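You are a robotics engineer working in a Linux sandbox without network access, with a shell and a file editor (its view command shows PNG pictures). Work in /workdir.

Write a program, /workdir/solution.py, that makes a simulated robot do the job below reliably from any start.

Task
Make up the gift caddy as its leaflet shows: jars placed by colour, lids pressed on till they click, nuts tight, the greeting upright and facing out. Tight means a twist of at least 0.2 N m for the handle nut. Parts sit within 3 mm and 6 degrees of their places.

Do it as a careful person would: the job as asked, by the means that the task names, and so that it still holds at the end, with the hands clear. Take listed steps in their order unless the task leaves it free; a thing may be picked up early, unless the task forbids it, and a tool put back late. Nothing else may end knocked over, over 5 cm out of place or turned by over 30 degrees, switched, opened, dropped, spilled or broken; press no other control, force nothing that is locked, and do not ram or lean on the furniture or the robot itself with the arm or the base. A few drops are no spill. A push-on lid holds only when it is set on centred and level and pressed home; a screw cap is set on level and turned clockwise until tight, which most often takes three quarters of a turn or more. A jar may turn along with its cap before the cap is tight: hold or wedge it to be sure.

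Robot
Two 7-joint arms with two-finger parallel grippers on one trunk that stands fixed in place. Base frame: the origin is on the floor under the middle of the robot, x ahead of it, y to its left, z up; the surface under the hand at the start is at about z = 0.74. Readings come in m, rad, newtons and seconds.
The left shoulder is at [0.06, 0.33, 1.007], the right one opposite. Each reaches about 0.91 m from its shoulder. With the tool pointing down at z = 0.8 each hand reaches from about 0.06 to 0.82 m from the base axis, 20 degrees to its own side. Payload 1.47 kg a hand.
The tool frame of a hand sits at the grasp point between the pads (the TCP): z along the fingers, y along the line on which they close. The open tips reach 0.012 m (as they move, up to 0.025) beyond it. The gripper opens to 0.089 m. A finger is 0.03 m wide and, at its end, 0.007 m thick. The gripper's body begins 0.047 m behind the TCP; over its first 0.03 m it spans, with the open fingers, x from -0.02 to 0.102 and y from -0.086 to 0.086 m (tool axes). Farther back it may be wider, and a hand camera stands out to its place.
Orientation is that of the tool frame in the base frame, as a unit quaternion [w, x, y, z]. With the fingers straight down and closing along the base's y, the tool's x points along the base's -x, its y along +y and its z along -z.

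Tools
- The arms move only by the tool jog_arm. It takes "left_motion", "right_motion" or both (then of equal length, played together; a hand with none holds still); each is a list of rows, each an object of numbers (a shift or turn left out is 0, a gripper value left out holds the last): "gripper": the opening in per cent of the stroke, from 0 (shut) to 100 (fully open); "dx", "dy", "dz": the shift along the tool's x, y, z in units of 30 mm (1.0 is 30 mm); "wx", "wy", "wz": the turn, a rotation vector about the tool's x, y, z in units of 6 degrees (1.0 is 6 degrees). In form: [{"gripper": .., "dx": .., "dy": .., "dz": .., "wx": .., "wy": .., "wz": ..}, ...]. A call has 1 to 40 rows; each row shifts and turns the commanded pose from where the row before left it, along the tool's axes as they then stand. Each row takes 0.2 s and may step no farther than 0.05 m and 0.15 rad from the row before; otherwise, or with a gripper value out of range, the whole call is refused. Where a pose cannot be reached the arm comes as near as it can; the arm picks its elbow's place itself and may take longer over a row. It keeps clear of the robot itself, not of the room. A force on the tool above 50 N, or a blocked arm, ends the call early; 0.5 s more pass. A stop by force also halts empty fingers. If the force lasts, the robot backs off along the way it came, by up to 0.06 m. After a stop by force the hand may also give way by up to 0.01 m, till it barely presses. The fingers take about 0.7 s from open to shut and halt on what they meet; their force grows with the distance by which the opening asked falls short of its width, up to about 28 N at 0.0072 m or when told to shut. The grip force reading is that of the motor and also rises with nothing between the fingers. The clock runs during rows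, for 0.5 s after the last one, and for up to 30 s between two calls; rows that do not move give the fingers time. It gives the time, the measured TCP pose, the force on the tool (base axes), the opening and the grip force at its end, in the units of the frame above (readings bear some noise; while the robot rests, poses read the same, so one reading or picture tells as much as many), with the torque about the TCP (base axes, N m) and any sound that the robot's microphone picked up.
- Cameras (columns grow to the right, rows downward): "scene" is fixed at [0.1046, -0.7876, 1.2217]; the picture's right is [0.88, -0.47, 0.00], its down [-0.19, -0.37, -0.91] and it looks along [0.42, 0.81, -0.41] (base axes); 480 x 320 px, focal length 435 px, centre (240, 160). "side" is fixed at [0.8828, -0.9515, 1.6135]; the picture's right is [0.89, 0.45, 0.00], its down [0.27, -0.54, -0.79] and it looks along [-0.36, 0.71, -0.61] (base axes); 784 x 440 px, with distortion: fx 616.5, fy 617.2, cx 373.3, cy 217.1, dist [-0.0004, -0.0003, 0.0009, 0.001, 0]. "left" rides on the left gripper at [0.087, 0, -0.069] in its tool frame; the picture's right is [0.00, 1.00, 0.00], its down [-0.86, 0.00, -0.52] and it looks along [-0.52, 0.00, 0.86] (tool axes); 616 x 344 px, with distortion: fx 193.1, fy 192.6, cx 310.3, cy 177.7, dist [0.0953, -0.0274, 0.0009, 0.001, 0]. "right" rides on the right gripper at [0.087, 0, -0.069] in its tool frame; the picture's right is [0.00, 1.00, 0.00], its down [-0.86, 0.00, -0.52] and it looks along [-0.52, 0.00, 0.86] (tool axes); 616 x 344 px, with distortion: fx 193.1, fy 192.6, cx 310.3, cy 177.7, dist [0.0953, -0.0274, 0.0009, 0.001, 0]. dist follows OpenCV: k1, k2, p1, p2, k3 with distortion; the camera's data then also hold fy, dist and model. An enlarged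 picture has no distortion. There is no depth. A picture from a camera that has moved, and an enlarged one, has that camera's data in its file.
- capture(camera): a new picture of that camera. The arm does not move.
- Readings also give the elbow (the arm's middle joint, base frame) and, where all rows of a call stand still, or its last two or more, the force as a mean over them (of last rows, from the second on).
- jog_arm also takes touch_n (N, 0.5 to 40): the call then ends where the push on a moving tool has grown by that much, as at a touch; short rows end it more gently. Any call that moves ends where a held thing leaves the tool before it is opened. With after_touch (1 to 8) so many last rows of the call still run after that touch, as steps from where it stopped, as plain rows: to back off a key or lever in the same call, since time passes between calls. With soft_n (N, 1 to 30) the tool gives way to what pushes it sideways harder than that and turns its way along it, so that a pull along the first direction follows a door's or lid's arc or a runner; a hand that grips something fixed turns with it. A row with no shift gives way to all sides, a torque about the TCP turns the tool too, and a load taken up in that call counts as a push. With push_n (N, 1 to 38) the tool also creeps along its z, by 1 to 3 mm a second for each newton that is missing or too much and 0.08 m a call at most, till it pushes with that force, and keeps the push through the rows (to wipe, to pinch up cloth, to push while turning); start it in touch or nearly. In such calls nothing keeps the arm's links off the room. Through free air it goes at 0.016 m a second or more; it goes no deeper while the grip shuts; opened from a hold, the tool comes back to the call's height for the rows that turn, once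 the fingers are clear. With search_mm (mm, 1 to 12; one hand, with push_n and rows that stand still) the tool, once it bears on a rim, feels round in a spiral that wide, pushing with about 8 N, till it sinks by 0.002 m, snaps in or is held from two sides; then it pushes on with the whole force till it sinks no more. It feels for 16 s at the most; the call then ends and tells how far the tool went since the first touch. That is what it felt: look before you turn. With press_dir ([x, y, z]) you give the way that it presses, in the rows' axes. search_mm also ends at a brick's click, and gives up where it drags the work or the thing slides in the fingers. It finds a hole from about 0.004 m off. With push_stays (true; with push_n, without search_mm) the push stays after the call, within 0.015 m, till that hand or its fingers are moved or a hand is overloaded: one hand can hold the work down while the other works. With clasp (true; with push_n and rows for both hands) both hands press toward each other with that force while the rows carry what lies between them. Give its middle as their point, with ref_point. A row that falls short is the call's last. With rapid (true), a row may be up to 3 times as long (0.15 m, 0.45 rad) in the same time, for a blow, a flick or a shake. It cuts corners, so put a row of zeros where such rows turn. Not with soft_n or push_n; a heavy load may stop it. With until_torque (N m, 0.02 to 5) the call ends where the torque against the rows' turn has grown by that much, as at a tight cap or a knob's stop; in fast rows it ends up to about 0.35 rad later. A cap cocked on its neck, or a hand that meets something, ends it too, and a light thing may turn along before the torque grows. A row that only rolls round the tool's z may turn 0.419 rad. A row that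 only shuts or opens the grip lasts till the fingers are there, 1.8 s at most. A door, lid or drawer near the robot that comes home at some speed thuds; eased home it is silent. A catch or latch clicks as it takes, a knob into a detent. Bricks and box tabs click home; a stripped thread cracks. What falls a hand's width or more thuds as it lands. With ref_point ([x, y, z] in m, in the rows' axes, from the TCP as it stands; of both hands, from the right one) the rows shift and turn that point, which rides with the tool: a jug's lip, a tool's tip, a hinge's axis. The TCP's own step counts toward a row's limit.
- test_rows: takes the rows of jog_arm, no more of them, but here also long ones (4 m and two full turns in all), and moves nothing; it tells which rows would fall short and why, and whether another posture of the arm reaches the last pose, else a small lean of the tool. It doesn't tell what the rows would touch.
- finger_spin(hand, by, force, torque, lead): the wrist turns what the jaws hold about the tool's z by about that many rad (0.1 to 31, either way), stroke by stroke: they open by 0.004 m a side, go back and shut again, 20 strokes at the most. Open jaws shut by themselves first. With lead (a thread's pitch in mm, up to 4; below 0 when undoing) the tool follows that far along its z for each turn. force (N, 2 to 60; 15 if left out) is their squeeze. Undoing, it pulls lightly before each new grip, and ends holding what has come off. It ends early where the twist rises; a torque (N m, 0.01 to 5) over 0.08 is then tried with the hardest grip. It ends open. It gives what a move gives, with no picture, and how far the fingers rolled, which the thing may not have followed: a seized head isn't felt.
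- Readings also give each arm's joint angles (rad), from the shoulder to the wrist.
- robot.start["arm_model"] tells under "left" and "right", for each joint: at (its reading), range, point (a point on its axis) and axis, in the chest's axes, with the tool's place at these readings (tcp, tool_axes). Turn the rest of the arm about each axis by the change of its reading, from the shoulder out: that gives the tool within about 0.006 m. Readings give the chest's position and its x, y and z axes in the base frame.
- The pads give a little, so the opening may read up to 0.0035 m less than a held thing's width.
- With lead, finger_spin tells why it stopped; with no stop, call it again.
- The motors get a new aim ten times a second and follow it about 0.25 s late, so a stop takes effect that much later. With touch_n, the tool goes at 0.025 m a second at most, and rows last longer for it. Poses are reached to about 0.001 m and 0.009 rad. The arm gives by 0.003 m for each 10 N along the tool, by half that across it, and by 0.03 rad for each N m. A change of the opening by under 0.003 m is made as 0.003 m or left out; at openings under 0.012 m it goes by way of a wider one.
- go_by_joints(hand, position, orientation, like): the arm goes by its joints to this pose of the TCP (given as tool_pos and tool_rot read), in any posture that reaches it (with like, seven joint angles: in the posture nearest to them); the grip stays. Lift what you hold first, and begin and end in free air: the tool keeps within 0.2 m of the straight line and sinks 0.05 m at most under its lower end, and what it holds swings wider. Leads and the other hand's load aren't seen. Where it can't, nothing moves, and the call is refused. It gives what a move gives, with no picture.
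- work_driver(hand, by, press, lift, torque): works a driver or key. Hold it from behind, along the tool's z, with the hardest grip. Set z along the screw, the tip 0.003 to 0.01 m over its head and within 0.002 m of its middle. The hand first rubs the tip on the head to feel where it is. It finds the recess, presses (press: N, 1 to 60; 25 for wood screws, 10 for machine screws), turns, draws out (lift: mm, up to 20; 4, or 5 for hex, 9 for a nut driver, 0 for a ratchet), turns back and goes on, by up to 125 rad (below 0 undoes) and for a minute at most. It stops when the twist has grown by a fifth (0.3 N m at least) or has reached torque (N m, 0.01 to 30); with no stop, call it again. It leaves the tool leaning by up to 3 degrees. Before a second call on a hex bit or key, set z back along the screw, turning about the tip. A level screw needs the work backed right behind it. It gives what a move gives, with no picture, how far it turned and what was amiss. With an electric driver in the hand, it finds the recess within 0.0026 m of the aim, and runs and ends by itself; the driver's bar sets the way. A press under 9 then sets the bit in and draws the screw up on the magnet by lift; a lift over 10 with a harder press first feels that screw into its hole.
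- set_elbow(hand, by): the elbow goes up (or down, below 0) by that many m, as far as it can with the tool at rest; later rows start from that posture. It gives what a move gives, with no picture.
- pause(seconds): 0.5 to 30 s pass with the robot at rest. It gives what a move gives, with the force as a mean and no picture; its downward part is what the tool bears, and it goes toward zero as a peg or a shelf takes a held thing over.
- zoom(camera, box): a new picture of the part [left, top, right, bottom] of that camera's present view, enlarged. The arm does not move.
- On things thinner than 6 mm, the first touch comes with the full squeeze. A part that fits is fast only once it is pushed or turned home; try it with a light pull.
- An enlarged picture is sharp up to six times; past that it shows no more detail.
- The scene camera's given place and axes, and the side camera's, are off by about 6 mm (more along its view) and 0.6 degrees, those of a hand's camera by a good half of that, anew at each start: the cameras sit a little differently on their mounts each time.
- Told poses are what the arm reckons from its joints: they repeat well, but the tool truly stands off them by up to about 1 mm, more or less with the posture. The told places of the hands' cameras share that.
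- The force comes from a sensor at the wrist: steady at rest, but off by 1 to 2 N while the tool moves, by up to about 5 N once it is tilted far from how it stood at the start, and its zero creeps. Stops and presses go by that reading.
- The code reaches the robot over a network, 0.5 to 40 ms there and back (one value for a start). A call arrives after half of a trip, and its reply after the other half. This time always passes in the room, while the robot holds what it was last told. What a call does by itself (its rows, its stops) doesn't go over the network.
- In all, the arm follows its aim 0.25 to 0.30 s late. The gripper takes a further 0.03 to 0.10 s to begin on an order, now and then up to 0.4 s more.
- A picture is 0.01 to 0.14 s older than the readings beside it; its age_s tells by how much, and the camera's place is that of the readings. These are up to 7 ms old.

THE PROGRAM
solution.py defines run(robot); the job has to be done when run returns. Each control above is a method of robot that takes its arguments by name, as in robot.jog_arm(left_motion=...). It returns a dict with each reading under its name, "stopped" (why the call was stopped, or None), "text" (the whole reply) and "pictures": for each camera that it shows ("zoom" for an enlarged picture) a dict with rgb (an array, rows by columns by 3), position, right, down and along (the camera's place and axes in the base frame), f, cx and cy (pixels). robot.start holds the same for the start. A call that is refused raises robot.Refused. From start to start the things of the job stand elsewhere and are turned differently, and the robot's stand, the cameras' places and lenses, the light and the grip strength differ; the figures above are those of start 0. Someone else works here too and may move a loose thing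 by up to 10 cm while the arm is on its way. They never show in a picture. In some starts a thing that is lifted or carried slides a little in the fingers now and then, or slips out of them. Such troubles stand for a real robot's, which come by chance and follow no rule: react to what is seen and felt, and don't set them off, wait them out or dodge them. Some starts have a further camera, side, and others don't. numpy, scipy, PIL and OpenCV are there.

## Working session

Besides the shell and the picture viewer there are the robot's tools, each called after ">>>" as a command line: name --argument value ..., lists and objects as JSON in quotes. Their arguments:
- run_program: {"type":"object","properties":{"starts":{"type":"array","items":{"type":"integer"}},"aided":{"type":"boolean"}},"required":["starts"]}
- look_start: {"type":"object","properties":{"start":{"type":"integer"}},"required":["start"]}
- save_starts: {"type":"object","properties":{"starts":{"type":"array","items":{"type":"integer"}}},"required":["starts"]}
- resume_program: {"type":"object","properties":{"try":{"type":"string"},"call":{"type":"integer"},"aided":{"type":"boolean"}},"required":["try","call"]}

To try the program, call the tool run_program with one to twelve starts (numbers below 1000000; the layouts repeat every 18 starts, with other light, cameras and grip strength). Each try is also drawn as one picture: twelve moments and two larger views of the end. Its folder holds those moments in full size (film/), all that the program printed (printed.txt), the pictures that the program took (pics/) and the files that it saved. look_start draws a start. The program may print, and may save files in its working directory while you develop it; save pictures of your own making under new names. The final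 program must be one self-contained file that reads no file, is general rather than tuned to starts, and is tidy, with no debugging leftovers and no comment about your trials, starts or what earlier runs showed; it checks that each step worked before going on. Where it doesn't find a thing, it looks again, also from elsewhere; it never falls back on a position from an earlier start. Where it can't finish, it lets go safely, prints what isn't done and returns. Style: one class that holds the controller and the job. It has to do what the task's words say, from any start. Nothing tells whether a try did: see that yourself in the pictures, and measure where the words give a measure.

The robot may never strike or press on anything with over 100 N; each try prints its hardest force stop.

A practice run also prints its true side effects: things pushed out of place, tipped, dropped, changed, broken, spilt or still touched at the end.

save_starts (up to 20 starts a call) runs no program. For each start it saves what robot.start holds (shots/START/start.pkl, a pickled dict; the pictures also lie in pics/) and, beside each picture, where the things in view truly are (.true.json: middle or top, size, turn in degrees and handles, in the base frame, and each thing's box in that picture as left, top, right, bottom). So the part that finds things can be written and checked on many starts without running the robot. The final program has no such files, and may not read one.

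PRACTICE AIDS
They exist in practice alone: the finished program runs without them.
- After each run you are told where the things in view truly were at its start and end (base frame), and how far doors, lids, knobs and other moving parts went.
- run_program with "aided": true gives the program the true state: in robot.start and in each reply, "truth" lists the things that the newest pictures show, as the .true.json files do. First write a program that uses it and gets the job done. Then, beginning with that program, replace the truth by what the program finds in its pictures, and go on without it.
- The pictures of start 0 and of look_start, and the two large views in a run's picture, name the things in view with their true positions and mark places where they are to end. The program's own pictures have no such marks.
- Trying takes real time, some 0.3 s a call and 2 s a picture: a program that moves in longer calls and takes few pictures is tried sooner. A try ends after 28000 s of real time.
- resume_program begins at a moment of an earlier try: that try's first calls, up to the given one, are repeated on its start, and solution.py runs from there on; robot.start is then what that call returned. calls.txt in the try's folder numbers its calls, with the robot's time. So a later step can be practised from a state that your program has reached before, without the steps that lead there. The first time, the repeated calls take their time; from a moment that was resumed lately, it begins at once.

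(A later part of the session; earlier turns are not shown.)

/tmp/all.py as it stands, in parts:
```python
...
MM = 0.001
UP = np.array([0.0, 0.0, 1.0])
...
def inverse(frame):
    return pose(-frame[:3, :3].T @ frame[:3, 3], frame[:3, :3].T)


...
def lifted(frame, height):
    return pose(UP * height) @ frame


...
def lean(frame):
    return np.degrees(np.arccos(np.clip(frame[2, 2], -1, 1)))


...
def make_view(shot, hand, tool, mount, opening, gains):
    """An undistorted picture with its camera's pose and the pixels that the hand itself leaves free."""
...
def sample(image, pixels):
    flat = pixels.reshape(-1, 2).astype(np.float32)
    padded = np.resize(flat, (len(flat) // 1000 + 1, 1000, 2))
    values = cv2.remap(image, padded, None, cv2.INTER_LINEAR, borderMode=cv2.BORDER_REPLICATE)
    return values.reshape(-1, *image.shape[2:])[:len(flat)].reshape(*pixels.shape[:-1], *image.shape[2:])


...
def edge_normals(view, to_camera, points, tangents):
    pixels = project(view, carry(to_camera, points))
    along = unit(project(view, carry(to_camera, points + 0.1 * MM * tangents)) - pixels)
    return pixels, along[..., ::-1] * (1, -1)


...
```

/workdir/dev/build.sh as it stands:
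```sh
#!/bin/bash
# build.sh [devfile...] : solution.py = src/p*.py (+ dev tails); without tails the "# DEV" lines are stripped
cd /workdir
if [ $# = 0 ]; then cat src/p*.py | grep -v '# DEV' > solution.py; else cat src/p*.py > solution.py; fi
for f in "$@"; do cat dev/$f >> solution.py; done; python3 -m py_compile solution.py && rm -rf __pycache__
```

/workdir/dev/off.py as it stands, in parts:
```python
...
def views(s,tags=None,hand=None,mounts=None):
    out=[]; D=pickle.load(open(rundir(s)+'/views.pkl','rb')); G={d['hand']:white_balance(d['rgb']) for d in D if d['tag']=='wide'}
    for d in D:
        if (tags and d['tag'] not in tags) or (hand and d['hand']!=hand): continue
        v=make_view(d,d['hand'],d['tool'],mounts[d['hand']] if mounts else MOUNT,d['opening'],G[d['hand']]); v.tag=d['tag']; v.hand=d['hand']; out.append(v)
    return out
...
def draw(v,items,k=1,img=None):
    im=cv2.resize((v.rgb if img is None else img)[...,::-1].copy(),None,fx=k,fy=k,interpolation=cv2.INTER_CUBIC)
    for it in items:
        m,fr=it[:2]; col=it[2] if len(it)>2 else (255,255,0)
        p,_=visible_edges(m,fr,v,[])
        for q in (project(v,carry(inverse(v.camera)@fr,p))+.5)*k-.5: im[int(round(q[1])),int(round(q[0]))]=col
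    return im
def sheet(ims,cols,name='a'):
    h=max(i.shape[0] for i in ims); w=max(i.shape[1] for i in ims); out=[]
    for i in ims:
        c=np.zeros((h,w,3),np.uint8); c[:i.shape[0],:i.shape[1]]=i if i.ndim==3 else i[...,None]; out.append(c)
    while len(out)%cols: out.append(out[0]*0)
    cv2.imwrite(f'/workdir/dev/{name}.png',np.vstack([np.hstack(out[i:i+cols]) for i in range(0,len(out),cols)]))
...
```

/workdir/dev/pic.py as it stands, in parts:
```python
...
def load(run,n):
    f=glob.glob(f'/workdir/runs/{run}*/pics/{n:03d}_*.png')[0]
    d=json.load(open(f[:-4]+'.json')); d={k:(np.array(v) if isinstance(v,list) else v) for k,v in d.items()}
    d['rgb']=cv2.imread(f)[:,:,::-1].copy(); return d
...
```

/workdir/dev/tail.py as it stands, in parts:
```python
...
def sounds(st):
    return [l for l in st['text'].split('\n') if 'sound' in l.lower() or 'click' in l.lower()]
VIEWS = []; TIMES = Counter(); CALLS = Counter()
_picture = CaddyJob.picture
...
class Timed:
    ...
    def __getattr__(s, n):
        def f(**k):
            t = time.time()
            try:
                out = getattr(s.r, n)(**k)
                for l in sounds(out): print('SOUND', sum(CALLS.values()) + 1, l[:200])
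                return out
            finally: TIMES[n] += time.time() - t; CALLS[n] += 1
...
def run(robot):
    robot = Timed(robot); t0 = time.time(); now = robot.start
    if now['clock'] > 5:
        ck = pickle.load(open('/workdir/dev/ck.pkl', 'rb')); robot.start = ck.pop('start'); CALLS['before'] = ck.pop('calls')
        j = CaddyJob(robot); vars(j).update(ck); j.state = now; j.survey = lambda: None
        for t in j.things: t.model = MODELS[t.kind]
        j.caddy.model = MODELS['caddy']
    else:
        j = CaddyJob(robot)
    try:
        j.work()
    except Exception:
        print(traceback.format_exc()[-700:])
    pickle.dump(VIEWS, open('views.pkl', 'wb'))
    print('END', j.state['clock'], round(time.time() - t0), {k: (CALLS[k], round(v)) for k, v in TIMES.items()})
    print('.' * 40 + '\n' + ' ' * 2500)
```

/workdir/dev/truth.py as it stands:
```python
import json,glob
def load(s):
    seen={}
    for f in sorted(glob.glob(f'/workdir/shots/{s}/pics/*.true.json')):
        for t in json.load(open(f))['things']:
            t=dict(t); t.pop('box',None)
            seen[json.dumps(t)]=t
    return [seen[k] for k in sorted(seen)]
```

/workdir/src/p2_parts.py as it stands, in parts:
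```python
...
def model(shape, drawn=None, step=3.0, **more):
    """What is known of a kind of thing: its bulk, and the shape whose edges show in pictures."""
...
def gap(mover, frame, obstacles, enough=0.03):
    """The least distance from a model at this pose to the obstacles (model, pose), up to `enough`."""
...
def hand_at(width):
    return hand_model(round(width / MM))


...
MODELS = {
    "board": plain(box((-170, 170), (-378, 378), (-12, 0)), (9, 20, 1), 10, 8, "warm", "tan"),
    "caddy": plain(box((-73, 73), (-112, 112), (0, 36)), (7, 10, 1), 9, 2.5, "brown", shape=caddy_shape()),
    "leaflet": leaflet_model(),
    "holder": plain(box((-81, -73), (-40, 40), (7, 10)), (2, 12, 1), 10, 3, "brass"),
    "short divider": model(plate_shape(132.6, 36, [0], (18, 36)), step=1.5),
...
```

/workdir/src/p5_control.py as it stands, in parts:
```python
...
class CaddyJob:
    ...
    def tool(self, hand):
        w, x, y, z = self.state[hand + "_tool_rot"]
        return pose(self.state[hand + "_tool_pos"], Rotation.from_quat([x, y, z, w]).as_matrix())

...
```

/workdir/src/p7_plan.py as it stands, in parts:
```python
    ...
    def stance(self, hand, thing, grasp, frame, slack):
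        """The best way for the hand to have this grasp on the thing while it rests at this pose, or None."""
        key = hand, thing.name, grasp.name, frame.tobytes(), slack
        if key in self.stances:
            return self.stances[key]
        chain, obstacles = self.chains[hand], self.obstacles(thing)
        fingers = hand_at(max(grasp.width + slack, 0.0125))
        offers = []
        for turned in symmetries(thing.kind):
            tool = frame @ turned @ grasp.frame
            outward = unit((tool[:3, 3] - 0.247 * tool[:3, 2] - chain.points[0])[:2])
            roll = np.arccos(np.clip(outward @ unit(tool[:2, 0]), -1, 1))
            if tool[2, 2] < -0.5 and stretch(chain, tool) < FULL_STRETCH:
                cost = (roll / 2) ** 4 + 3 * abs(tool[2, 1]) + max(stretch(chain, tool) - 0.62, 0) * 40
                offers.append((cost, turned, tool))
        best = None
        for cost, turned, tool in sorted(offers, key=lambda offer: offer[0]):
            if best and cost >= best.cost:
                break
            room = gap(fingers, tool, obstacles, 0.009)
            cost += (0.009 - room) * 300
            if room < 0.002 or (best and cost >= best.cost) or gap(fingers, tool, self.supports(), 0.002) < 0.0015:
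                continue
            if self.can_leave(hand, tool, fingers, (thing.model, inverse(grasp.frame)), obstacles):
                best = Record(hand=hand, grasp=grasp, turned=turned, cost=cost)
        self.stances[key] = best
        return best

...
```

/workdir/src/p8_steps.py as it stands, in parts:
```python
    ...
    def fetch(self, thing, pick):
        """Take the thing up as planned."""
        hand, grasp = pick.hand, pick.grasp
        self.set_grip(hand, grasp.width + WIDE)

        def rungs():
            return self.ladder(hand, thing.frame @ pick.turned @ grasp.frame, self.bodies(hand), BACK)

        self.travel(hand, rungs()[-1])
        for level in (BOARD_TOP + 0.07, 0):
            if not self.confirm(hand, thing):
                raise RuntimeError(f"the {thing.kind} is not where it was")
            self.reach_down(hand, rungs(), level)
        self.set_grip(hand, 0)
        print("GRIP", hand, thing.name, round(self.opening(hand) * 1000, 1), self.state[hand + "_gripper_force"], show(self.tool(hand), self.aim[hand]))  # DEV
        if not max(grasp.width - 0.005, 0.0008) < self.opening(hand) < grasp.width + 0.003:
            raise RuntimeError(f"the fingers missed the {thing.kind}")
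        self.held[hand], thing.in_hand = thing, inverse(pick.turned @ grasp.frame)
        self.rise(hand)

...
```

View /workdir/dev/a.png

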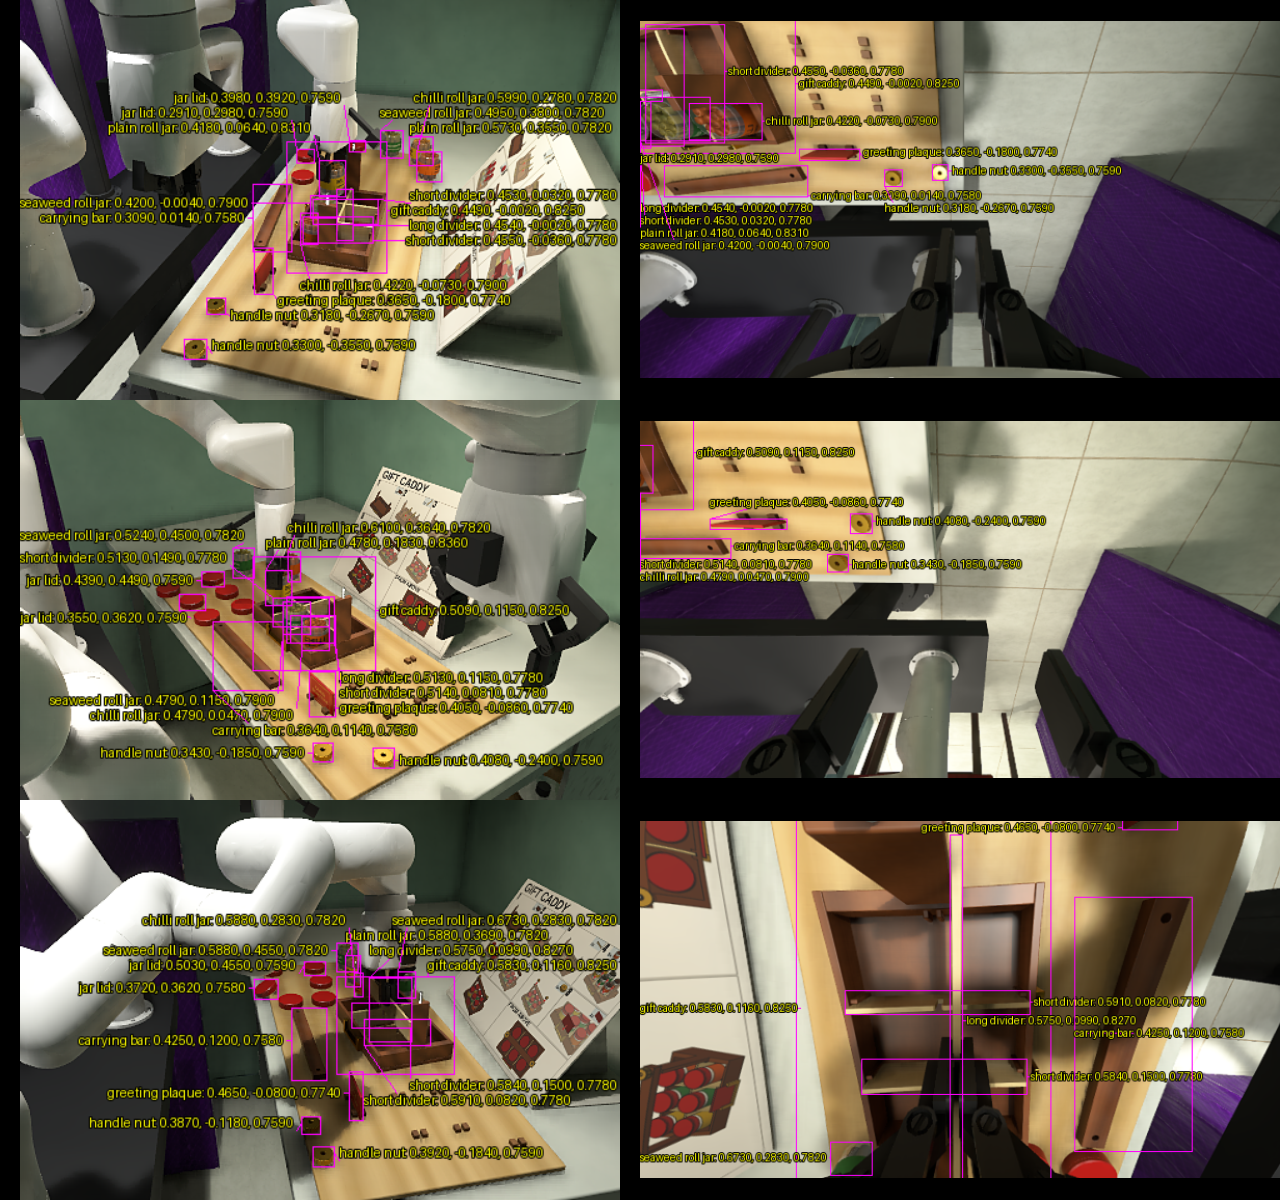

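```bash
cd /workdir/dev && cat >> off.py <<'EOF'
def runviews(run,s):
    d=glob.glob(f'/workdir/runs/{run}_start{s}')[0]; D=pickle.load(open(d+'/views.pkl','rb')); fs=sorted(glob.glob(d+'/pics/*_zoom.png'),key=lambda f:int(f.split('/')[-1].split('_')[0]))
    fs=fs[len(fs)-len(D):]; out=[None]
    for f,e in zip(fs,D):
        v=make_view({**e,'rgb':cv2.imread(f)[...,::-1].copy()},e['hand'],e['tool'],e['mount'],e['opening'],e['gains']); v.world=e['world']; v.held=e['held']; v.opening=e['opening']; v.call=e.get('call'); out.append(v)
    return out
def kind_of(n): return n if n in MODELS else n.rsplit(' ',1)[0]
def drawworld(v,k=1):
    it=[(MODELS[kind_of(n)],f) for n,f in v.world.items() if f is not None and not (v.held and v.held[0]==n)]
    if v.held: it.append((MODELS[kind_of(v.held[0])],v.tool@v.held[1],(0,255,0)))
    return draw(v,it,k)
EOF
cat > t.py <<'EOF'
from off import *
V=runviews('014',5); v=V[66]; c=v.world['caddy']
print(inverse(c)@v.tool)
for dz in (0,-.003,-.01,-.02,-.04):
  print([round(float(gap(model([s]),lifted(v.tool,dz),[(MODELS['caddy'],c)]))*1e3,1) for s in hand_at(v.opening).shape])
W=runviews('014',3)
for i in (31,32,34): print((inverse(W[31].world['caddy'])@W[i].tool).round(3))
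sheet([V[65].rgb[...,::-1],V[66].rgb[...,::-1],drawworld(V[66]),drawworld(V[67]),drawworld(W[31]),drawworld(W[32])],2)
EOF
python3 t.py; cp ../runs/014_start5/film/11*.png b.png; python3 -c "
import cv2; print(cv2.imread('b.png').shape)"
```

```text
[[ 0.93950035 -0.34253681  0.00276255 -0.03455562]
 [-0.34254327 -0.93949911  0.00235066  0.06811716]
 [ 0.00179023 -0.00315474 -0.99999342  0.10982862]
 [ 0.          0.          0.          1.        ]]
[10.0, 30.0, 30.0, 30.0, 30.0, 30.0, 7.9, 1.9, 2.0, 7.2, 10.1, 30.0, 30.0, 30.0, 30.0, 30.0]
[7.0, 30.0, 30.0, 30.0, 30.0, 30.0, 7.9, 1.9, -1.0, 5.0, 10.1, 30.0, 30.0, 30.0, 30.0, 30.0]
[0.0, 30.0, 30.0, 30.0, 30.0, 30.0, 7.9, 1.9, -2.5, -1.9, 9.5, 30.0, 30.0, 30.0, 30.0, 30.0]
[-6.2, 24.0, 30.0, 30.0, 30.0, 30.0, 7.9, 1.9, -2.5, -5.1, 7.1, 30.0, 30.0, 30.0, 30.0, 30.0]
[-8.5, 4.0, 30.0, 30.0, 30.0, 30.0, 7.8, 1.9, -2.5, -5.2, 7.1, 13.1, 21.0, 30.0, 30.0, 30.0]
[[ 0.002 -1.    -0.002 -0.033]
 [-0.975 -0.002 -0.223 -0.024]
 [ 0.223  0.002 -0.975  0.209]
 [ 0.     0.     0.     1.   ]]
[[ 0.    -1.    -0.002 -0.007]
 [-0.975  0.    -0.223 -0.001]
 [ 0.223  0.002 -0.975  0.1  ]
 [ 0.     0.     0.     1.   ]]
[[ 0.001 -1.    -0.002 -0.007]
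 [-0.975 -0.    -0.223 -0.001]
 [ 0.223  0.002 -0.975  0.1  ]
 [ 0.     0.     0.     1.   ]]
(400, 640, 3)
```

View /workdir/dev/a.png

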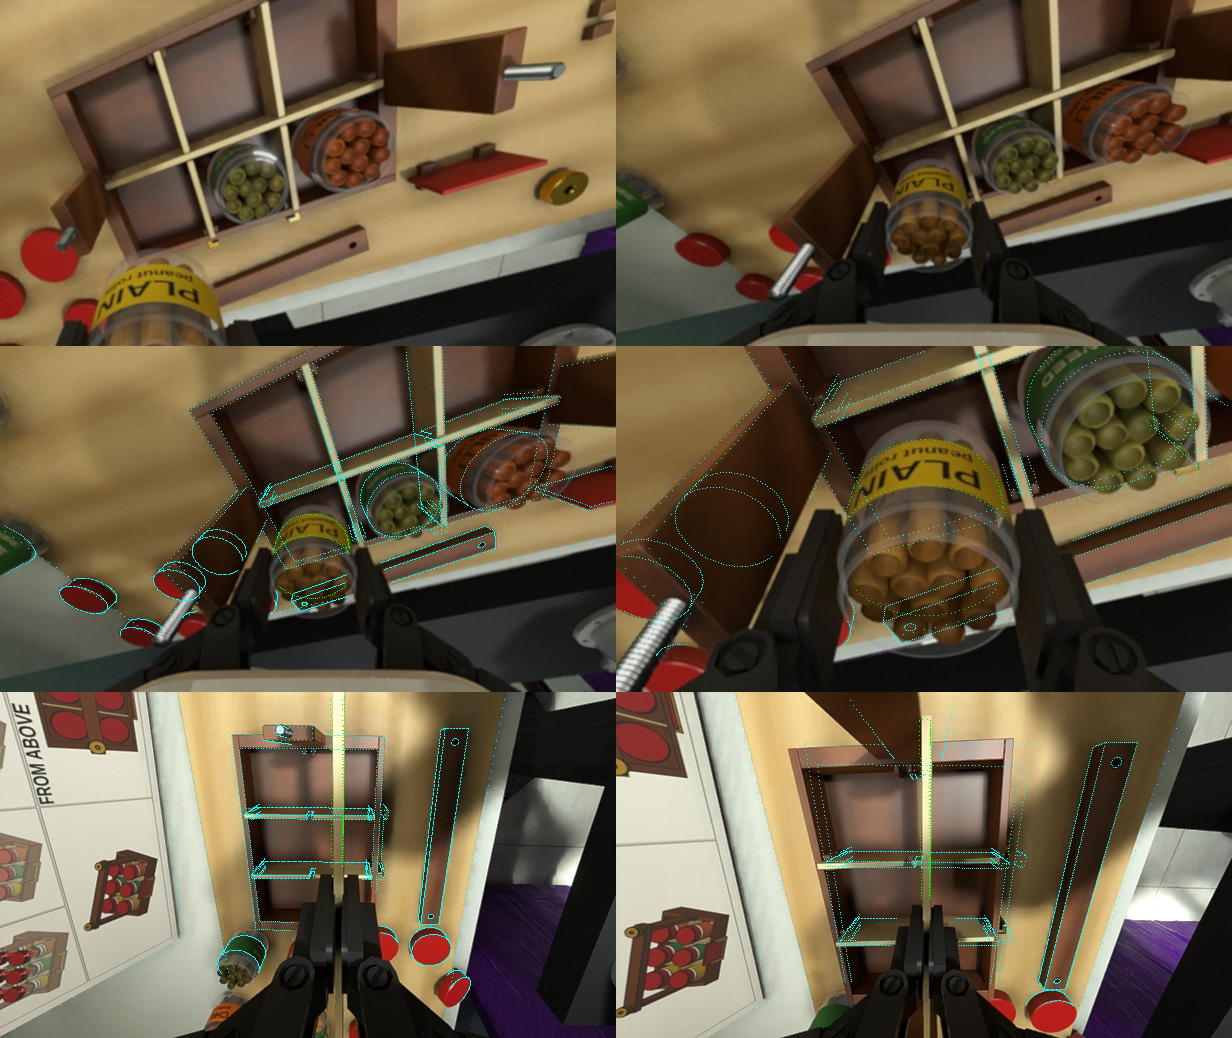

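```bash
cd /workdir && python3 - <<'EOF'
p='src/p8_steps.py'; s=open(p).read()
s=s.replace("inverse(pick.turned @ grasp.frame)","inverse(grasp.frame)")
open(p,'w').write(s)
p='dev/tail.py'; s=open(p).read()
s=s.replace("                for l in sounds(out)","                LOG.append((sum(CALLS.values()) + 1, n, {a: b for a, b in k.items() if 'motion' not in a}, {a: b for a, b in out.items() if a != 'pictures'}))\n                for l in sounds(out)")
s=s.replace("VIEWS = [];","VIEWS = []; LOG = [];").replace("    pickle.dump(VIEWS,","    pickle.dump(LOG, open('log.pkl', 'wb'))\n    pickle.dump(VIEWS,")
open(p,'w').write(s)
EOF
dev/build.sh tail.py
```

```text
(no output)
```

>>> run_program --starts '[5,14,3,0]'

```text
start 5: the program ran to its end; ended at 801 s after 395 calls; force stops 0; side effects: caddy lid4 is still touched; picture: runs/015_start5/film.png
truly, at the start (base frame, m): gift caddy middle [0.45, -0.003, 0.825], turned -89.0 degrees; long divider middle [0.57, -0.24, 0.77], turned -90.0 degrees; short divider middle [0.505, -0.22, 0.77], turned -90.0 degrees; short divider middle [0.44, -0.22, 0.77], turned -90.0 degrees; plain roll jar middle [0.488, 0.269, 0.782], turned -90.0 degrees; plain roll jar middle [0.573, 0.355, 0.782], turned -90.0 degrees; seaweed roll jar middle [0.573, 0.183, 0.782], turned -90.0 degrees; seaweed roll jar middle [0.495, 0.38, 0.782], turned -154.0 degrees; chilli roll jar middle [0.488, 0.183, 0.782], turned -90.0 degrees; chilli roll jar middle [0.599, 0.278, 0.782], turned -98.0 degrees; carrying bar middle [0.309, 0.014, 0.758], turned -83.0 degrees; greeting plaque middle [0.365, -0.18, 0.774], turned -90.0 degrees; handle nut middle [0.318, -0.267, 0.759], turned 176.0 degrees; handle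 nut middle [0.33, -0.355, 0.759], turned 43.0 degrees; jar lid middle [0.291, 0.298, 0.759], turned -107.0 degrees; jar lid middle [0.398, 0.392, 0.759], turned -136.0 degrees
truly, at the end (base frame, m): gift caddy middle [0.448, -0.003, 0.825], turned -89.0 degrees; long divider middle [0.453, -0.004, 0.778], turned -89.0 degrees; short divider middle [0.453, -0.037, 0.778], turned -179.0 degrees; short divider middle [0.452, 0.03, 0.778], turned 1.0 degrees; plain roll jar middle [0.42, 0.065, 0.79], turned -176.0 degrees; plain roll jar middle [0.486, 0.064, 0.79], turned -113.0 degrees; seaweed roll jar middle [0.419, -0.006, 0.79], turned -135.0 degrees; seaweed roll jar middle [0.487, -0.003, 0.79], turned 152.0 degrees; chilli roll jar middle [0.419, -0.073, 0.79], turned -163.0 degrees; chilli roll jar middle [0.487, -0.072, 0.79], turned 154.0 degrees; carrying bar middle [0.309, 0.014, 0.758], turned -83.0 degrees; greeting plaque middle [0.365, -0.18, 0.774], turned -90.0 degrees; handle nut middle [0.318, -0.267, 0.759], turned 176.0 degrees; handle nut middle [0.33, -0.355, 0.759], turned 43.0 degrees; jar lid middle [0.291, 0.298, 0.759], turned -107.0 degrees; jar lid middle [0.398, 0.392, 0.759], turned -136.0 degrees

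start 14: the program ran to its end; ended at 295 s after 128 calls; force stops 0; side effects: caddy cross1 is still touched; picture: runs/015_start14/film.png
truly, at the start (base frame, m): gift caddy middle [0.509, 0.114, 0.825], turned -90.0 degrees; long divider middle [0.61, -0.145, 0.77], turned -90.0 degrees; short divider middle [0.545, -0.125, 0.77], turned -90.0 degrees; short divider middle [0.48, -0.126, 0.77], turned -90.0 degrees; plain roll jar middle [0.525, 0.364, 0.782], turned -90.0 degrees; plain roll jar middle [0.634, 0.458, 0.782], turned 130.0 degrees; seaweed roll jar middle [0.611, 0.278, 0.782], turned -90.0 degrees; seaweed roll jar middle [0.524, 0.45, 0.782], turned -90.0 degrees; chilli roll jar middle [0.526, 0.278, 0.782], turned -90.0 degrees; chilli roll jar middle [0.61, 0.364, 0.782], turned -90.0 degrees; carrying bar middle [0.364, 0.114, 0.758], turned -90.0 degrees; greeting plaque middle [0.405, -0.086, 0.774], turned -90.0 degrees; handle nut middle [0.343, -0.185, 0.759], turned 135.0 degrees; handle nut middle [0.408, -0.24, 0.759], turned -59.0 degrees; jar lid middle [0.355, 0.362, 0.759], turned -90.0 degrees; jar lid middle [0.439, 0.449, 0.759], turned -90.0 degrees
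truly, at the end (base frame, m): gift caddy middle [0.508, 0.117, 0.825], turned -90.0 degrees; long divider middle [0.61, -0.145, 0.77], turned -90.0 degrees; short divider middle [0.513, 0.151, 0.778], turned 0.0 degrees; short divider middle [0.514, 0.084, 0.81], turned -1.0 degrees; plain roll jar middle [0.525, 0.364, 0.782], turned -90.0 degrees; plain roll jar middle [0.634, 0.458, 0.782], turned 130.0 degrees; seaweed roll jar middle [0.611, 0.278, 0.782], turned -90.0 degrees; seaweed roll jar middle [0.524, 0.45, 0.782], turned -90.0 degrees; chilli roll jar middle [0.526, 0.278, 0.782], turned -90.0 degrees; chilli roll jar middle [0.61, 0.364, 0.782], turned -90.0 degrees; carrying bar middle [0.364, 0.114, 0.758], turned -90.0 degrees; greeting plaque middle [0.405, -0.086, 0.774], turned -90.0 degrees; handle nut middle [0.343, -0.185, 0.759], turned 135.0 degrees; handle nut middle [0.408, -0.24, 0.759], turned -59.0 degrees; jar lid middle [0.355, 0.362, 0.759], turned -90.0 degrees; jar lid middle [0.439, 0.449, 0.759], turned -90.0 degrees

start 3: the program ran to its end; ended at 700 s after 352 calls; force stops 0; side effects: caddy lid4 is still touched; picture: runs/015_start3/film.png
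truly, at the start (base frame, m): gift caddy middle [0.57, 0.12, 0.825], turned -90.0 degrees; long divider middle [0.67, -0.14, 0.77], turned -90.0 degrees; short divider middle [0.605, -0.12, 0.77], turned -90.0 degrees; short divider middle [0.54, -0.12, 0.77], turned -90.0 degrees; plain roll jar middle [0.588, 0.369, 0.782], turned -90.0 degrees; plain roll jar middle [0.684, 0.489, 0.782], turned 13.0 degrees; seaweed roll jar middle [0.673, 0.283, 0.782], turned -90.0 degrees; seaweed roll jar middle [0.588, 0.455, 0.782], turned -90.0 degrees; chilli roll jar middle [0.588, 0.283, 0.782], turned -90.0 degrees; chilli roll jar middle [0.712, 0.405, 0.782], turned 26.0 degrees; carrying bar middle [0.425, 0.12, 0.758], turned -90.0 degrees; greeting plaque middle [0.465, -0.08, 0.774], turned -90.0 degrees; handle nut middle [0.387, -0.118, 0.759], turned 131.0 degrees; handle nut middle [0.392, -0.184, 0.759], turned -124.0 degrees; jar lid middle [0.372, 0.362, 0.758], turned -15.0 degrees; jar lid middle [0.503, 0.455, 0.759], turned -90.0 degrees
truly, at the end (base frame, m): gift caddy middle [0.568, 0.12, 0.825], turned -90.0 degrees; long divider middle [0.572, 0.12, 0.778], turned -90.0 degrees; short divider middle [0.572, 0.154, 0.778], turned 0.0 degrees; short divider middle [0.572, 0.086, 0.778], turned 0.0 degrees; plain roll jar middle [0.542, 0.186, 0.79], turned -54.0 degrees; plain roll jar middle [0.607, 0.188, 0.79], turned -63.0 degrees; seaweed roll jar middle [0.538, 0.12, 0.79], turned -177.0 degrees; seaweed roll jar middle [0.606, 0.12, 0.79], turned -147.0 degrees; chilli roll jar middle [0.539, 0.053, 0.79], turned -79.0 degrees; chilli roll jar middle [0.606, 0.052, 0.79], turned 41.0 degrees; carrying bar middle [0.425, 0.12, 0.758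], turned -90.0 degrees; greeting plaque middle [0.465, -0.08, 0.774], turned -90.0 degrees; handle nut middle [0.387, -0.118, 0.759], turned 131.0 degrees; handle nut middle [0.392, -0.184, 0.759], turned -124.0 degrees; jar lid middle [0.371, 0.362, 0.758], turned -15.0 degrees; jar lid middle [0.503, 0.455, 0.759], turned -90.0 degrees

start 0: the program ran to its end; ended at 1496 s after 632 calls; force stops 0; side effects: caddy lid4 is still touched; picture: runs/015_start0/film.png
truly, at the start (base frame, m): gift caddy middle [0.52, 0.02, 0.825], turned -90.0 degrees; long divider middle [0.62, -0.24, 0.77], turned -90.0 degrees; short divider middle [0.555, -0.22, 0.77], turned -90.0 degrees; short divider middle [0.49, -0.22, 0.77], turned -90.0 degrees; plain roll jar middle [0.538, 0.269, 0.782], turned -90.0 degrees; plain roll jar middle [0.733, 0.359, 0.765], turned -95.0 degrees; seaweed roll jar middle [0.623, 0.183, 0.782], turned -90.0 degrees; seaweed roll jar middle [0.538, 0.355, 0.782], turned -90.0 degrees; chilli roll jar middle [0.542, 0.195, 0.782], turned 23.0 degrees; chilli roll jar middle [0.64, 0.278, 0.782], turned -62.0 degrees; carrying bar middle [0.375, 0.02, 0.758], turned -90.0 degrees; greeting plaque middle [0.415, -0.18, 0.774], turned -90.0 degrees; handle nut middle [0.345, -0.208, 0.759], turned 56.0 degrees; handle nut middle [0.338, -0.298, 0.759], turned -81.0 degrees; jar lid middle [0.368, 0.269, 0.759], turned -90.0 degrees; jar lid middle [0.453, 0.355, 0.759], turned -90.0 degrees
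truly, at the end (base frame, m): gift caddy middle [0.521, 0.02, 0.825], turned -90.0 degrees; long divider middle [0.525, 0.019, 0.778], turned -90.0 degrees; short divider middle [0.525, 0.054, 0.778], turned 180.0 degrees; short divider middle [0.525, -0.014, 0.778], turned 0.0 degrees; plain roll jar middle [0.496, 0.091, 0.79], turned -41.0 degrees; plain roll jar middle [0.56, 0.087, 0.79], turned -75.0 degrees; seaweed roll jar middle [0.492, 0.02, 0.79], turned -101.0 degrees; seaweed roll jar middle [0.56, 0.02, 0.79], turned -137.0 degrees; chilli roll jar middle [0.491, -0.048, 0.79], turned 43.0 degrees; chilli roll jar middle [0.559, -0.048, 0.79], turned -37.0 degrees; carrying bar middle [0.375, 0.02, 0.758], turned -90.0 degrees; greeting plaque middle [0.415, -0.18, 0.774], turned -90.0 degrees; handle nut middle [0.345, -0.208, 0.759], turned 56.0 degrees; handle nut middle [0.338, -0.298, 0.759], turned -81.0 degrees; jar lid middle [0.368, 0.269, 0.759], turned -90.0 degrees; jar lid middle [0.453, 0.355, 0.759], turned -90.0 degrees
```

```bash
cd /workdir; for s in 5 3; do echo == $s; grep -v '^ *$' runs/015_start$s/printed.txt | cut -c1-170 | awk '/PLAN.*lid/{p=1} p' | head -24; done; echo == 14;  grep -v '^ *$' runs/015_start14/printed.txt | cut -c1-170 | tail -n +3 | head -48
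```

```text
== 5
CK 289 PLAN 603.6 lid 14 right 0 True
[91] CONFIRM lid 14 0.96 [-0.1 1.4 0.0 -0.0 0.0 -0.0]
[92] CONFIRM lid 14 0.78 [0.4 0.4 -0.0 0.0 -0.0 0.0]
GRIP right lid 14 54.0 27.8 [-0.2 0.1 0.6 -0.2 0.0 0.2]
[93] SIGHT False 0.8 [0.0 0.2 -0.1 0.0 0.3 -0.0] 0.67 [-0.9 -0.0 -0.0 -0.0 0.0 -0.0]
[94] [95] SIGHT True 0.61 [0.3 0.0 0.6 0.0 -0.3 0.0] 0.89 [-0.3 -0.3 -0.0 -0.0 0.0 -0.0]
ARRIVE [-0.1 0.6 0.5 0.2 0.1 -0.0]
LOWER stopped in row 11  [0.1 0.3 4.0 0.2 0.1 -0.0] [0.2, -0.7, -0.5] []
PRESS [5.2 4.0 -19.3 0.6 -1.0 -0.1] clock: 646.4
left_tool_pos: [0.3996, 0.4197, 1.0404]
left_tool_rot: [0.001, 1.0, -0.001, 0.003]
left_wrist_force: [-0.1, -0.3, 0.1]
left_mean force: [0.13, -0.04, 0.06]
left_moment: [0.04, -0.01, 0.0]
left_opening: 0.0588
left_gripper_force: 0.0
left_joint angles: [-0.234, -0.436, -0.021, 2.253, -0.007, 1.321, -0.253]
left_elbow: [-0.015, 0.3131, 1.2951]
right_tool_pos: [0.4221, 0.0661, 0.8178]
right_tool_rot: [-0.002, 0.939, 0.344, 0.014]
right_wrist_force: [-1.3, -3.3, 25.2]
right_mean force: [-1.74, -3.41, 18.82]
right_moment: [-0.09, 0.03, 0.0]
right_opening: 0.0528
== 3
CK 250 PLAN 513.0 lid 11 left 0 True
[77] CONFIRM lid 11 0.96 [1.2 1.0 0.0 0.0 0.0 -0.0]
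[78] CONFIRM lid 11 0.79 [0.4 -0.3 0.0 0.0 0.0 -0.0]
GRIP left lid 11 54.4 27.9 [-0.1 -0.2 0.1 0.2 -0.0 0.0]
[79] SIGHT False 0.77 [-0.2 -0.1 -0.2 0.0 0.4 -0.0] 0.61 [-1.4 -0.9 0.1 -0.0 -0.0 0.0]
[80] [81] SIGHT True 0.57 [0.2 -0.1 0.2 0.0 -0.6 0.0] 0.9 [1.7 1.8 -0.1 -0.0 0.0 -0.0]
ARRIVE [-0.2 -0.2 -0.3 -0.1 -0.2 -0.1]
LOWER stopped in row 10  [0.3 0.0 8.1 -0.1 -0.2 -0.1] [0.3, -0.2, 0.3] []
PRESS [4.9 -1.5 -24.3 -0.4 -0.9 -0.1] clock: 547.7
left_tool_pos: [0.5436, 0.1866, 0.8178]
left_tool_rot: [0.007, 0.94, 0.341, 0.01]
left_wrist_force: [-4.3, 2.2, 24.1]
left_mean force: [-2.36, 1.14, 15.63]
left_moment: [-0.12, 0.13, -0.09]
left_opening: 0.054
left_gripper_force: 26.7
left_joint angles: [0.213, 0.311, 0.077, 2.115, -0.038, 0.691, 1.011]
left_elbow: [0.196, 0.2972, 1.27]
right_tool_pos: [0.3795, -0.4001, 1.0399]
right_tool_rot: [0.002, 1.0, -0.001, 0.001]
right_wrist_force: [-0.2, 0.4, 0.0]
right_mean force: [-0.5, 0.43, -0.07]
right_moment: [-0.06, -0.04, 0.02]
right_opening: 0.0128
== 14
[13] [14] [15] [16] [17] [18] [19] [20] [21] [22] [23] [24] CK 65 PLAN 153.3 short divider 1 left 0 True
[25] CONFIRM short divider 1 0.97 [0.1 0.0 -0.0 0.0 -0.0 0.1]
[26] CONFIRM short divider 1 0.96 [-0.3 0.3 -0.0 0.0 -0.0 0.1]
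GRIP left short divider 1 3.8 25.6 [-0.2 0.2 -0.4 0.1 -0.1 -0.1]
[27] SIGHT False 0.98 [-0.1 0.1 0.2 0.1 -0.5 0.0] 0.89 [0.2 1.0 -0.6 0.0 0.1 0.2]
[28] [29] SIGHT True 1.0 [0.3 0.2 0.4 0.0 0.1 0.0] 0.87 [0.4 0.1 -0.0 0.1 0.1 0.0]
ARRIVE [-0.5 0.4 -0.2 0.2 0.1 0.0]
LOWER stopped in row 18  [-0.2 0.3 0.2 0.2 0.1 0.0] [0.1, -0.1, 1.2] []
[30] CONFIRM short divider 1 0.99 [-0.3 0.2 0.0 0.0 -0.0 0.0]
DONE short divider 1 [-0.6 0.7 0.2 0.2 0.1 0.0]
CK 85 PLAN 217.2 short divider 0 left 0 True
[31] CONFIRM short divider 0 0.98 [0.0 -0.1 -0.0 0.0 0.0 0.3]
[32] CONFIRM short divider 0 0.98 [0.0 0.6 -0.0 0.0 0.0 0.0]
GRIP left short divider 0 3.8 26.1 [-0.1 0.6 0.0 0.2 0.1 0.1]
[33] SIGHT False 0.8 [-0.2 0.1 0.1 0.1 0.1 -0.0] 0.89 [-0.6 0.3 0.2 0.0 -0.0 -0.1]
[34] [35] SIGHT True 0.97 [0.8 0.2 0.5 0.1 -0.6 -0.1] 0.88 [0.5 -0.2 -0.1 -0.0 0.0 0.0]
ARRIVE [-0.6 -0.0 -0.7 0.2 0.0 -0.0]
LOWER stopped in row 16  [0.6 0.3 3.5 -0.0 0.3 -0.0] [-0.4, -0.2, 1.3] []
[36] [37] SIGHT True 0.97 [-0.2 0.0 0.4 0.0 -0.3 -0.1] 0.9 [-0.2 0.5 0.1 -0.0 0.0 -0.1]
ARRIVE [-0.6 0.2 0.6 0.2 -0.1 -0.1]
LOWER stopped in row 17  [-0.2 -0.2 3.2 0.2 0.3 -0.2] [-0.1, -0.3, 1.0] []
[38] [39] SIGHT True 0.98 [-0.0 0.0 0.4 0.0 -0.1 -0.0] 0.9 [-0.4 0.4 -0.1 -0.0 0.0 -0.1]
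ARRIVE [-0.0 0.3 -0.5 -0.2 -0.1 -0.1]
LOWER stopped in row 16  [-0.4 0.3 2.6 -0.2 0.0 -0.1] [0.0, -0.6, 1.6] []
[40] [41] SIGHT True 1.0 [-0.2 0.0 0.3 -0.0 -0.3 -0.0] 0.88 [-0.3 1.6 0.1 -0.0 0.0 -0.3]
ARRIVE [-0.0 0.8 0.0 0.1 -0.0 -0.1]
LOWER stopped in row 17  [0.7 0.5 2.5 0.1 -0.0 -0.1] [-0.3, -0.2, 1.9] []
[42] [43] SIGHT True 0.99 [-0.2 -0.0 0.3 0.0 -0.2 -0.0] 0.88 [0.2 -0.3 -0.3 -0.0 -0.0 -0.1]
ARRIVE [0.4 0.1 -1.2 0.1 0.2 -0.1]
LOWER stopped in row 16  [0.5 -0.1 2.4 0.1 0.3 -0.1] [-0.4, -0.1, 2.1] []
[44] [45] SIGHT True 1.0 [0.1 0.0 0.3 -0.0 0.2 -0.0] 0.91 [-0.5 0.2 0.5 -0.0 0.0 -0.1]
ARRIVE [0.7 0.3 -0.5 0.1 -0.1 -0.1]
LOWER stopped in row 7 ( [0.2 0.8 27.4 0.1 0.0 0.0] [-0.4, -0.3, 1.0] []
Setback: the short divider does not go in
Traceback (most recent call last):
  File "solution.py", line 1525, in run
    j.work()
    ~~~~~~^^
  File "solution.py", line 1466, in work
    self.recover()
    ~~~~~~~~~~~~^^
  File "solution.py", line 1455, in recover
    raise SystemError("held")
SystemError: held
END 295.4 361 {'jog_arm': (71, 285), 'go_by_joints': (12, 11), 'zoom': (45, 31)}
........................................
```

```bash
cd /workdir/dev; grep -h "SOUND" ../runs/015_start*/printed.txt | head; for s in 5 3; do grep -v '^ *$' ../runs/015_start$s/printed.txt | cut -c1-250 | awk '/PRESS/{p=1} p' | grep -v "^left_\|^right_\|^chest" | head -14; done; grep -v '^ *$' ../runs/015_start0/printed.txt | grep "PLAN\|Setb\|DONE\|SEE\|END" | cut -c1-130; cat > t.py <<'EOF'
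from off import *
V=runviews('015',5); W=runviews('015',3)
sheet([V[93].rgb[...,::-1],drawworld(V[94]),V[95].rgb[...,::-1],V[96].rgb[...,::-1],W[81].rgb[...,::-1],W[82].rgb[...,::-1]],2)
EOF
python3 t.py
```

```text
PRESS [5.2 4.0 -19.3 0.6 -1.0 -0.1] clock: 646.4
right joints allow a turn about the tool's z of: [3.491, -3.84]
heard: snap
Setback: the right hand fell short
[96] [97] [98] [99] [100] [101] [102] [103] [104] [105] [106] [107] CK 348 PLAN 722.5 lid 11 right 0 True
[108] CONFIRM lid 11 0.43 [1.1 -0.2 -0.0 -0.0 -0.0 0.0]
[109] CONFIRM lid 11 0.82 [-0.2 1.8 0.0 0.0 -0.0 -0.0]
GRIP right lid 11 54.0 27.5 [-0.1 -0.0 -0.2 -0.1 -0.1 -0.0]
[110] SIGHT False 0.83 [-0.2 0.3 -0.2 0.0 0.3 -0.0] 0.49 [2.1 1.1 -0.1 0.0 0.0 -0.0]
[111] [112] SIGHT True 0.52 [0.4 0.1 0.0 0.1 -0.5 0.0] 0.73 [-1.4 -2.4 0.1 0.0 -0.0 0.0]
ARRIVE [0.5 -0.0 0.1 -0.1 0.0 -0.0]
LOWER stopped in row 4 ( [0.5 0.4 17.1 -0.1 0.0 -0.0] [0.0, -1.0, -0.4] []
[113] [114] SIGHT True 0.66 [0.0 0.1 -0.1 0.1 0.0 0.0] 0.67 [0.6 0.5 0.0 0.0 -0.0 0.0]
ARRIVE [-0.0 0.0 0.2 0.1 -0.0 -0.0]
PRESS [4.9 -1.5 -24.3 -0.4 -0.9 -0.1] clock: 547.7
left joints allow a turn about the tool's z of: [4.712, -2.793]
heard: snap
Setback: the left hand fell short
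[82] [83] [84] [85] [86] [87] [88] [89] [90] [91] [92] [93] CK 309 PLAN 627.9 lid 9 left 0 True
[94] CONFIRM lid 9 0.98 [0.5 0.6 0.0 0.0 0.0 -0.0]
[95] CONFIRM lid 9 0.82 [0.2 -0.6 0.0 0.0 -0.0 -0.0]
GRIP left lid 9 54.0 27.6 [-0.1 0.2 -0.4 -0.1 0.0 -0.2]
[96] SIGHT False 0.82 [-0.1 0.0 -0.2 0.0 0.4 -0.0] 0.41 [2.5 -1.6 0.0 -0.0 0.0 0.0]
[97] [98] SIGHT True 0.4 [0.1 -0.0 0.1 0.0 -0.6 0.0] 0.0 [0.8 -0.7 0.0 0.0 0.0 -0.0]
ARRIVE [-0.4 -0.2 0.5 -0.1 0.3 -0.1]
LOWER stopped in row 6 ( [-0.0 -0.5 15.0 -0.1 0.3 -0.1] [0.3, 0.0, 0.4] []
[99] [100] SIGHT True 0.38 [0.0 0.0 -0.0 0.0 -0.2 0.0] 0.0 [1.5 -1.1 0.0 0.0 0.0 -0.0]
ARRIVE [0.2 0.5 -0.2 -0.2 0.1 -0.1]
[13] [14] [15] [16] CK 43 PLAN 99.9 short divider 1 right 0 True
DONE short divider 1 [0.7 0.2 0.2 -0.2 -0.1 -0.5]
CK 64 PLAN 148.0 short divider 0 left 0 True
DONE short divider 0 [-0.3 -0.2 0.1 0.0 -0.2 -0.1]
CK 87 PLAN 198.9 long divider 2 right 13 True
DONE long divider 2 [0.5 -0.0 0.8 0.7 0.1 0.2]
CK 109 PLAN 244.9 orange jar 7 left 0 True
DONE orange jar 7 [0.1 -0.4 1.1 -0.3 -0.0 0.0]
CK 132 PLAN 289.9 green jar 6 left 0 True
DONE green jar 6 [0.3 0.1 0.9 -0.1 0.3 -0.3]
CK 153 PLAN 328.8 yellow jar 3 left 0 True
DONE yellow jar 3 [0.1 -0.0 0.6 -0.2 -0.1 -0.3]
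CK 174 PLAN 367.6 orange jar 8 left 0 True
DONE orange jar 8 [-0.1 -0.2 1.5 -0.1 -0.1 -0.2]
CK 195 PLAN 407.1 green jar 5 left 0 True
DONE green jar 5 [0.5 -0.2 1.2 0.1 -0.0 -0.1]
CK 217 [65] [66] [67] SEE yellow jar 4 0.68 [734.2 359.3 765.4] 90
CK 225 PLAN 466.9 yellow jar 4 left 90 False
CK 245 PLAN 513.7 yellow jar 4 left -32 False
CK 266 PLAN 561.9 yellow jar 4 left -10 True
DONE yellow jar 4 [-0.6 -0.5 1.7 -0.1 -0.1 -0.3]
CK 287 PLAN 601.5 lid 9 right 0 True
Setback: the right hand fell short
[91] [92] [93] [94] [95] [96] [97] [98] [99] [100] [101] [102] [103] [104] [105] [106] [107] [108] [109] [110] [111] [112] [113] [
Setback: the lid is not where it was
[116] [117] [118] [119] [120] [121] [122] [123] [124] [125] [126] [127] [128] [129] [130] [131] [132] [133] [134] [135] [136] [137
Setback: the lid is not where it was
[141] [142] [143] [144] [145] [146] [147] [148] [149] [150] [151] [152] [153] [154] [155] [156] [157] [158] [159] [160] [161] [162
Setback: the lid is not where it was
[166] [167] [168] [169] [170] [171] [172] [173] [174] [175] [176] [177] [178] [179] [180] [181] [182] [183] [184] [185] [186] [187
Setback: the lid does not go in
END 1496.5 1517 {'jog_arm': (373, 1129), 'go_by_joints': (55, 46), 'zoom': (204, 105)}
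```

View /workdir/dev/a.png

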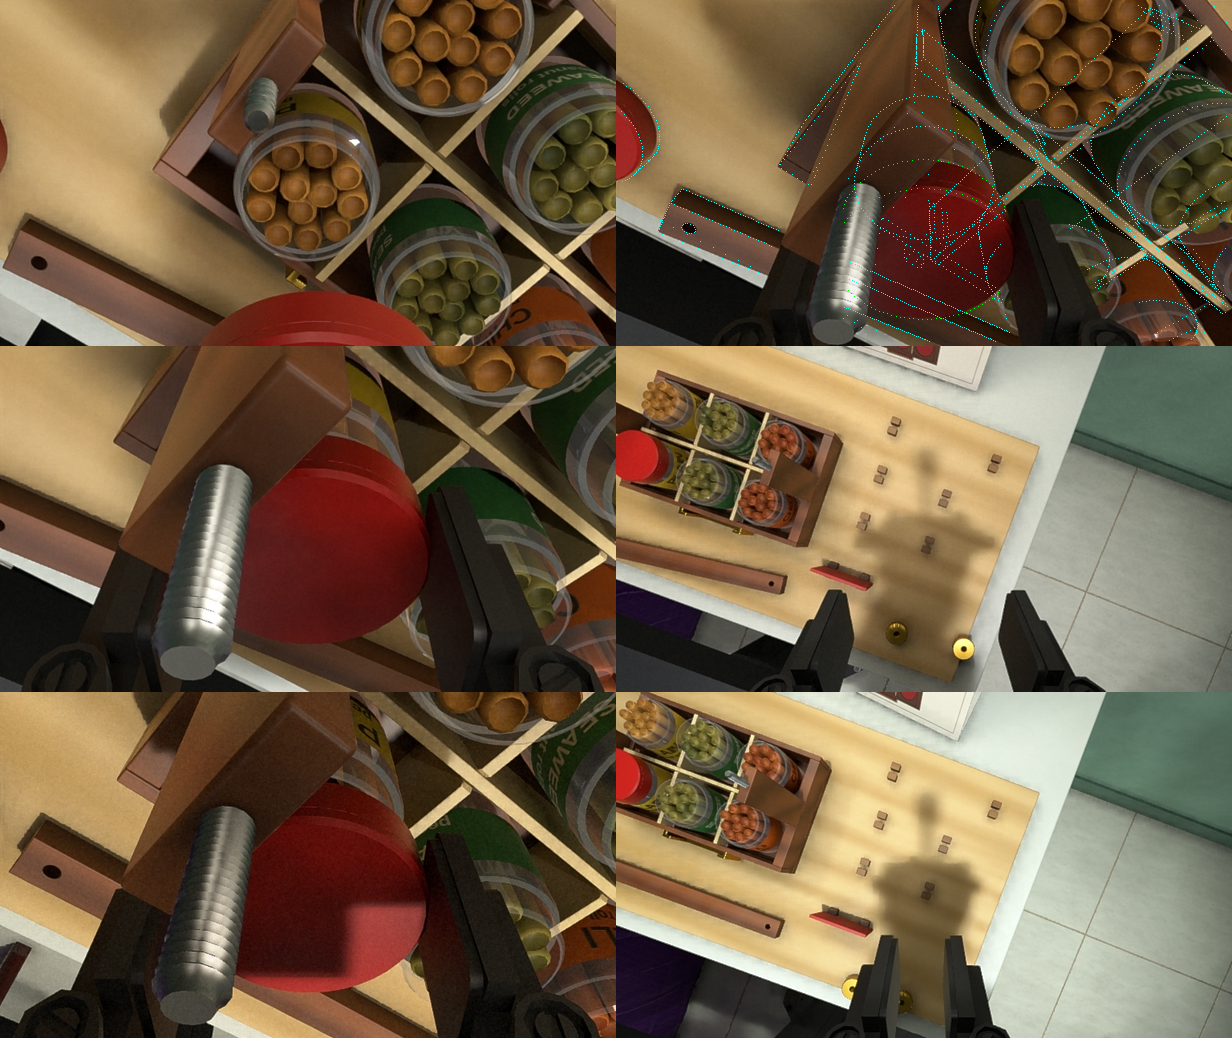

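```bash
cd /workdir/dev && cat > t.py <<'EOF'
from off import *
L=pickle.load(open('../runs/015_start5/log.pkl','rb'))
for n,name,k,o in L:
    if 'push_n' in k: print(n,list(o.keys()),o.get('heard'),o['stopped']); break
import re
acc={}; R=np.arange(20,29.01,.1); Z=np.arange(44,64.01,.2); tot=np.zeros((len(Z),len(R))); cnt=0; ims=[]
for s in (5,3,0):
    V=runviews('015',s); txt=open(f'../runs/015_start{s}/printed.txt').read()
    for m in re.finditer(r'\[(\d+)\] CONFIRM (\w+ jar \d+) ([\d.]+)',txt):
        v=V[int(m[1])]; fr=V[int(m[1])+1].world[m[2]] if int(m[1])+1<len(V) else None
        if fr is None or lean(fr)>3 or float(m[3])<.7 or fr[2,3]>.755: continue
        a=np.radians(np.arange(0,360,3)); ring=np.stack([np.cos(a),np.sin(a),0*a],1)
        P=(R[None,:,None,None]*ring[None,None]+Z[:,None,None,None]*UP)*MM; T=np.broadcast_to(np.cross(UP,ring),P.shape)
        px,nr=edge_normals(v,inverse(v.camera)@fr,P,T)
        g=np.linalg.norm(sample(v.tone,px+nr*.7)-sample(v.tone,px-nr*.7),axis=-1)
        tot+=np.sqrt(g).mean(-1); cnt+=1
        if len(ims)<4 and cnt%5==0: ims.append(cv2.resize(v.rgb[...,::-1],None,fx=1,fy=1))
tot/=cnt; print(cnt)
from scipy.ndimage import maximum_filter
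pk=np.argwhere(tot==maximum_filter(tot,(7,7)))
for i,j in sorted(pk,key=lambda p:-tot[tuple(p)])[:8]: print(round(Z[i],1),round(R[j],1),round(tot[i,j],3))
im=cv2.applyColorMap(((tot-tot.min())/np.ptp(tot)*255).astype(np.uint8)[::-1],cv2.COLORMAP_JET); ims.append(cv2.resize(im,(364,346)))
V=runviews('015',0); ims+= [V[66].rgb[...,::-1]]
sheet(ims,2)
EOF
python3 t.py
```

```text
309 ['stopped', 'text', 'clock', 'left_tool_pos', 'left_tool_rot', 'left_wrist_force', 'left_mean force', 'left_moment', 'left_opening', 'left_gripper_force', 'left_joint angles', 'left_elbow', 'right_tool_pos', 'right_tool_rot', 'right_wrist_force', 'right_mean force', 'right_moment', 'right_opening', 'right_gripper_force', 'right_joint angles', 'right_elbow', "right joints allow a turn about the tool's z of", 'chest position', 'chest axes', 'heard'] snap None
27
44.0 26.2 0.298
49.4 23.5 0.293
59.4 21.8 0.274
56.6 20.9 0.244
55.0 21.3 0.232
53.4 22.2 0.229
46.2 25.0 0.226
49.4 25.6 0.209
```

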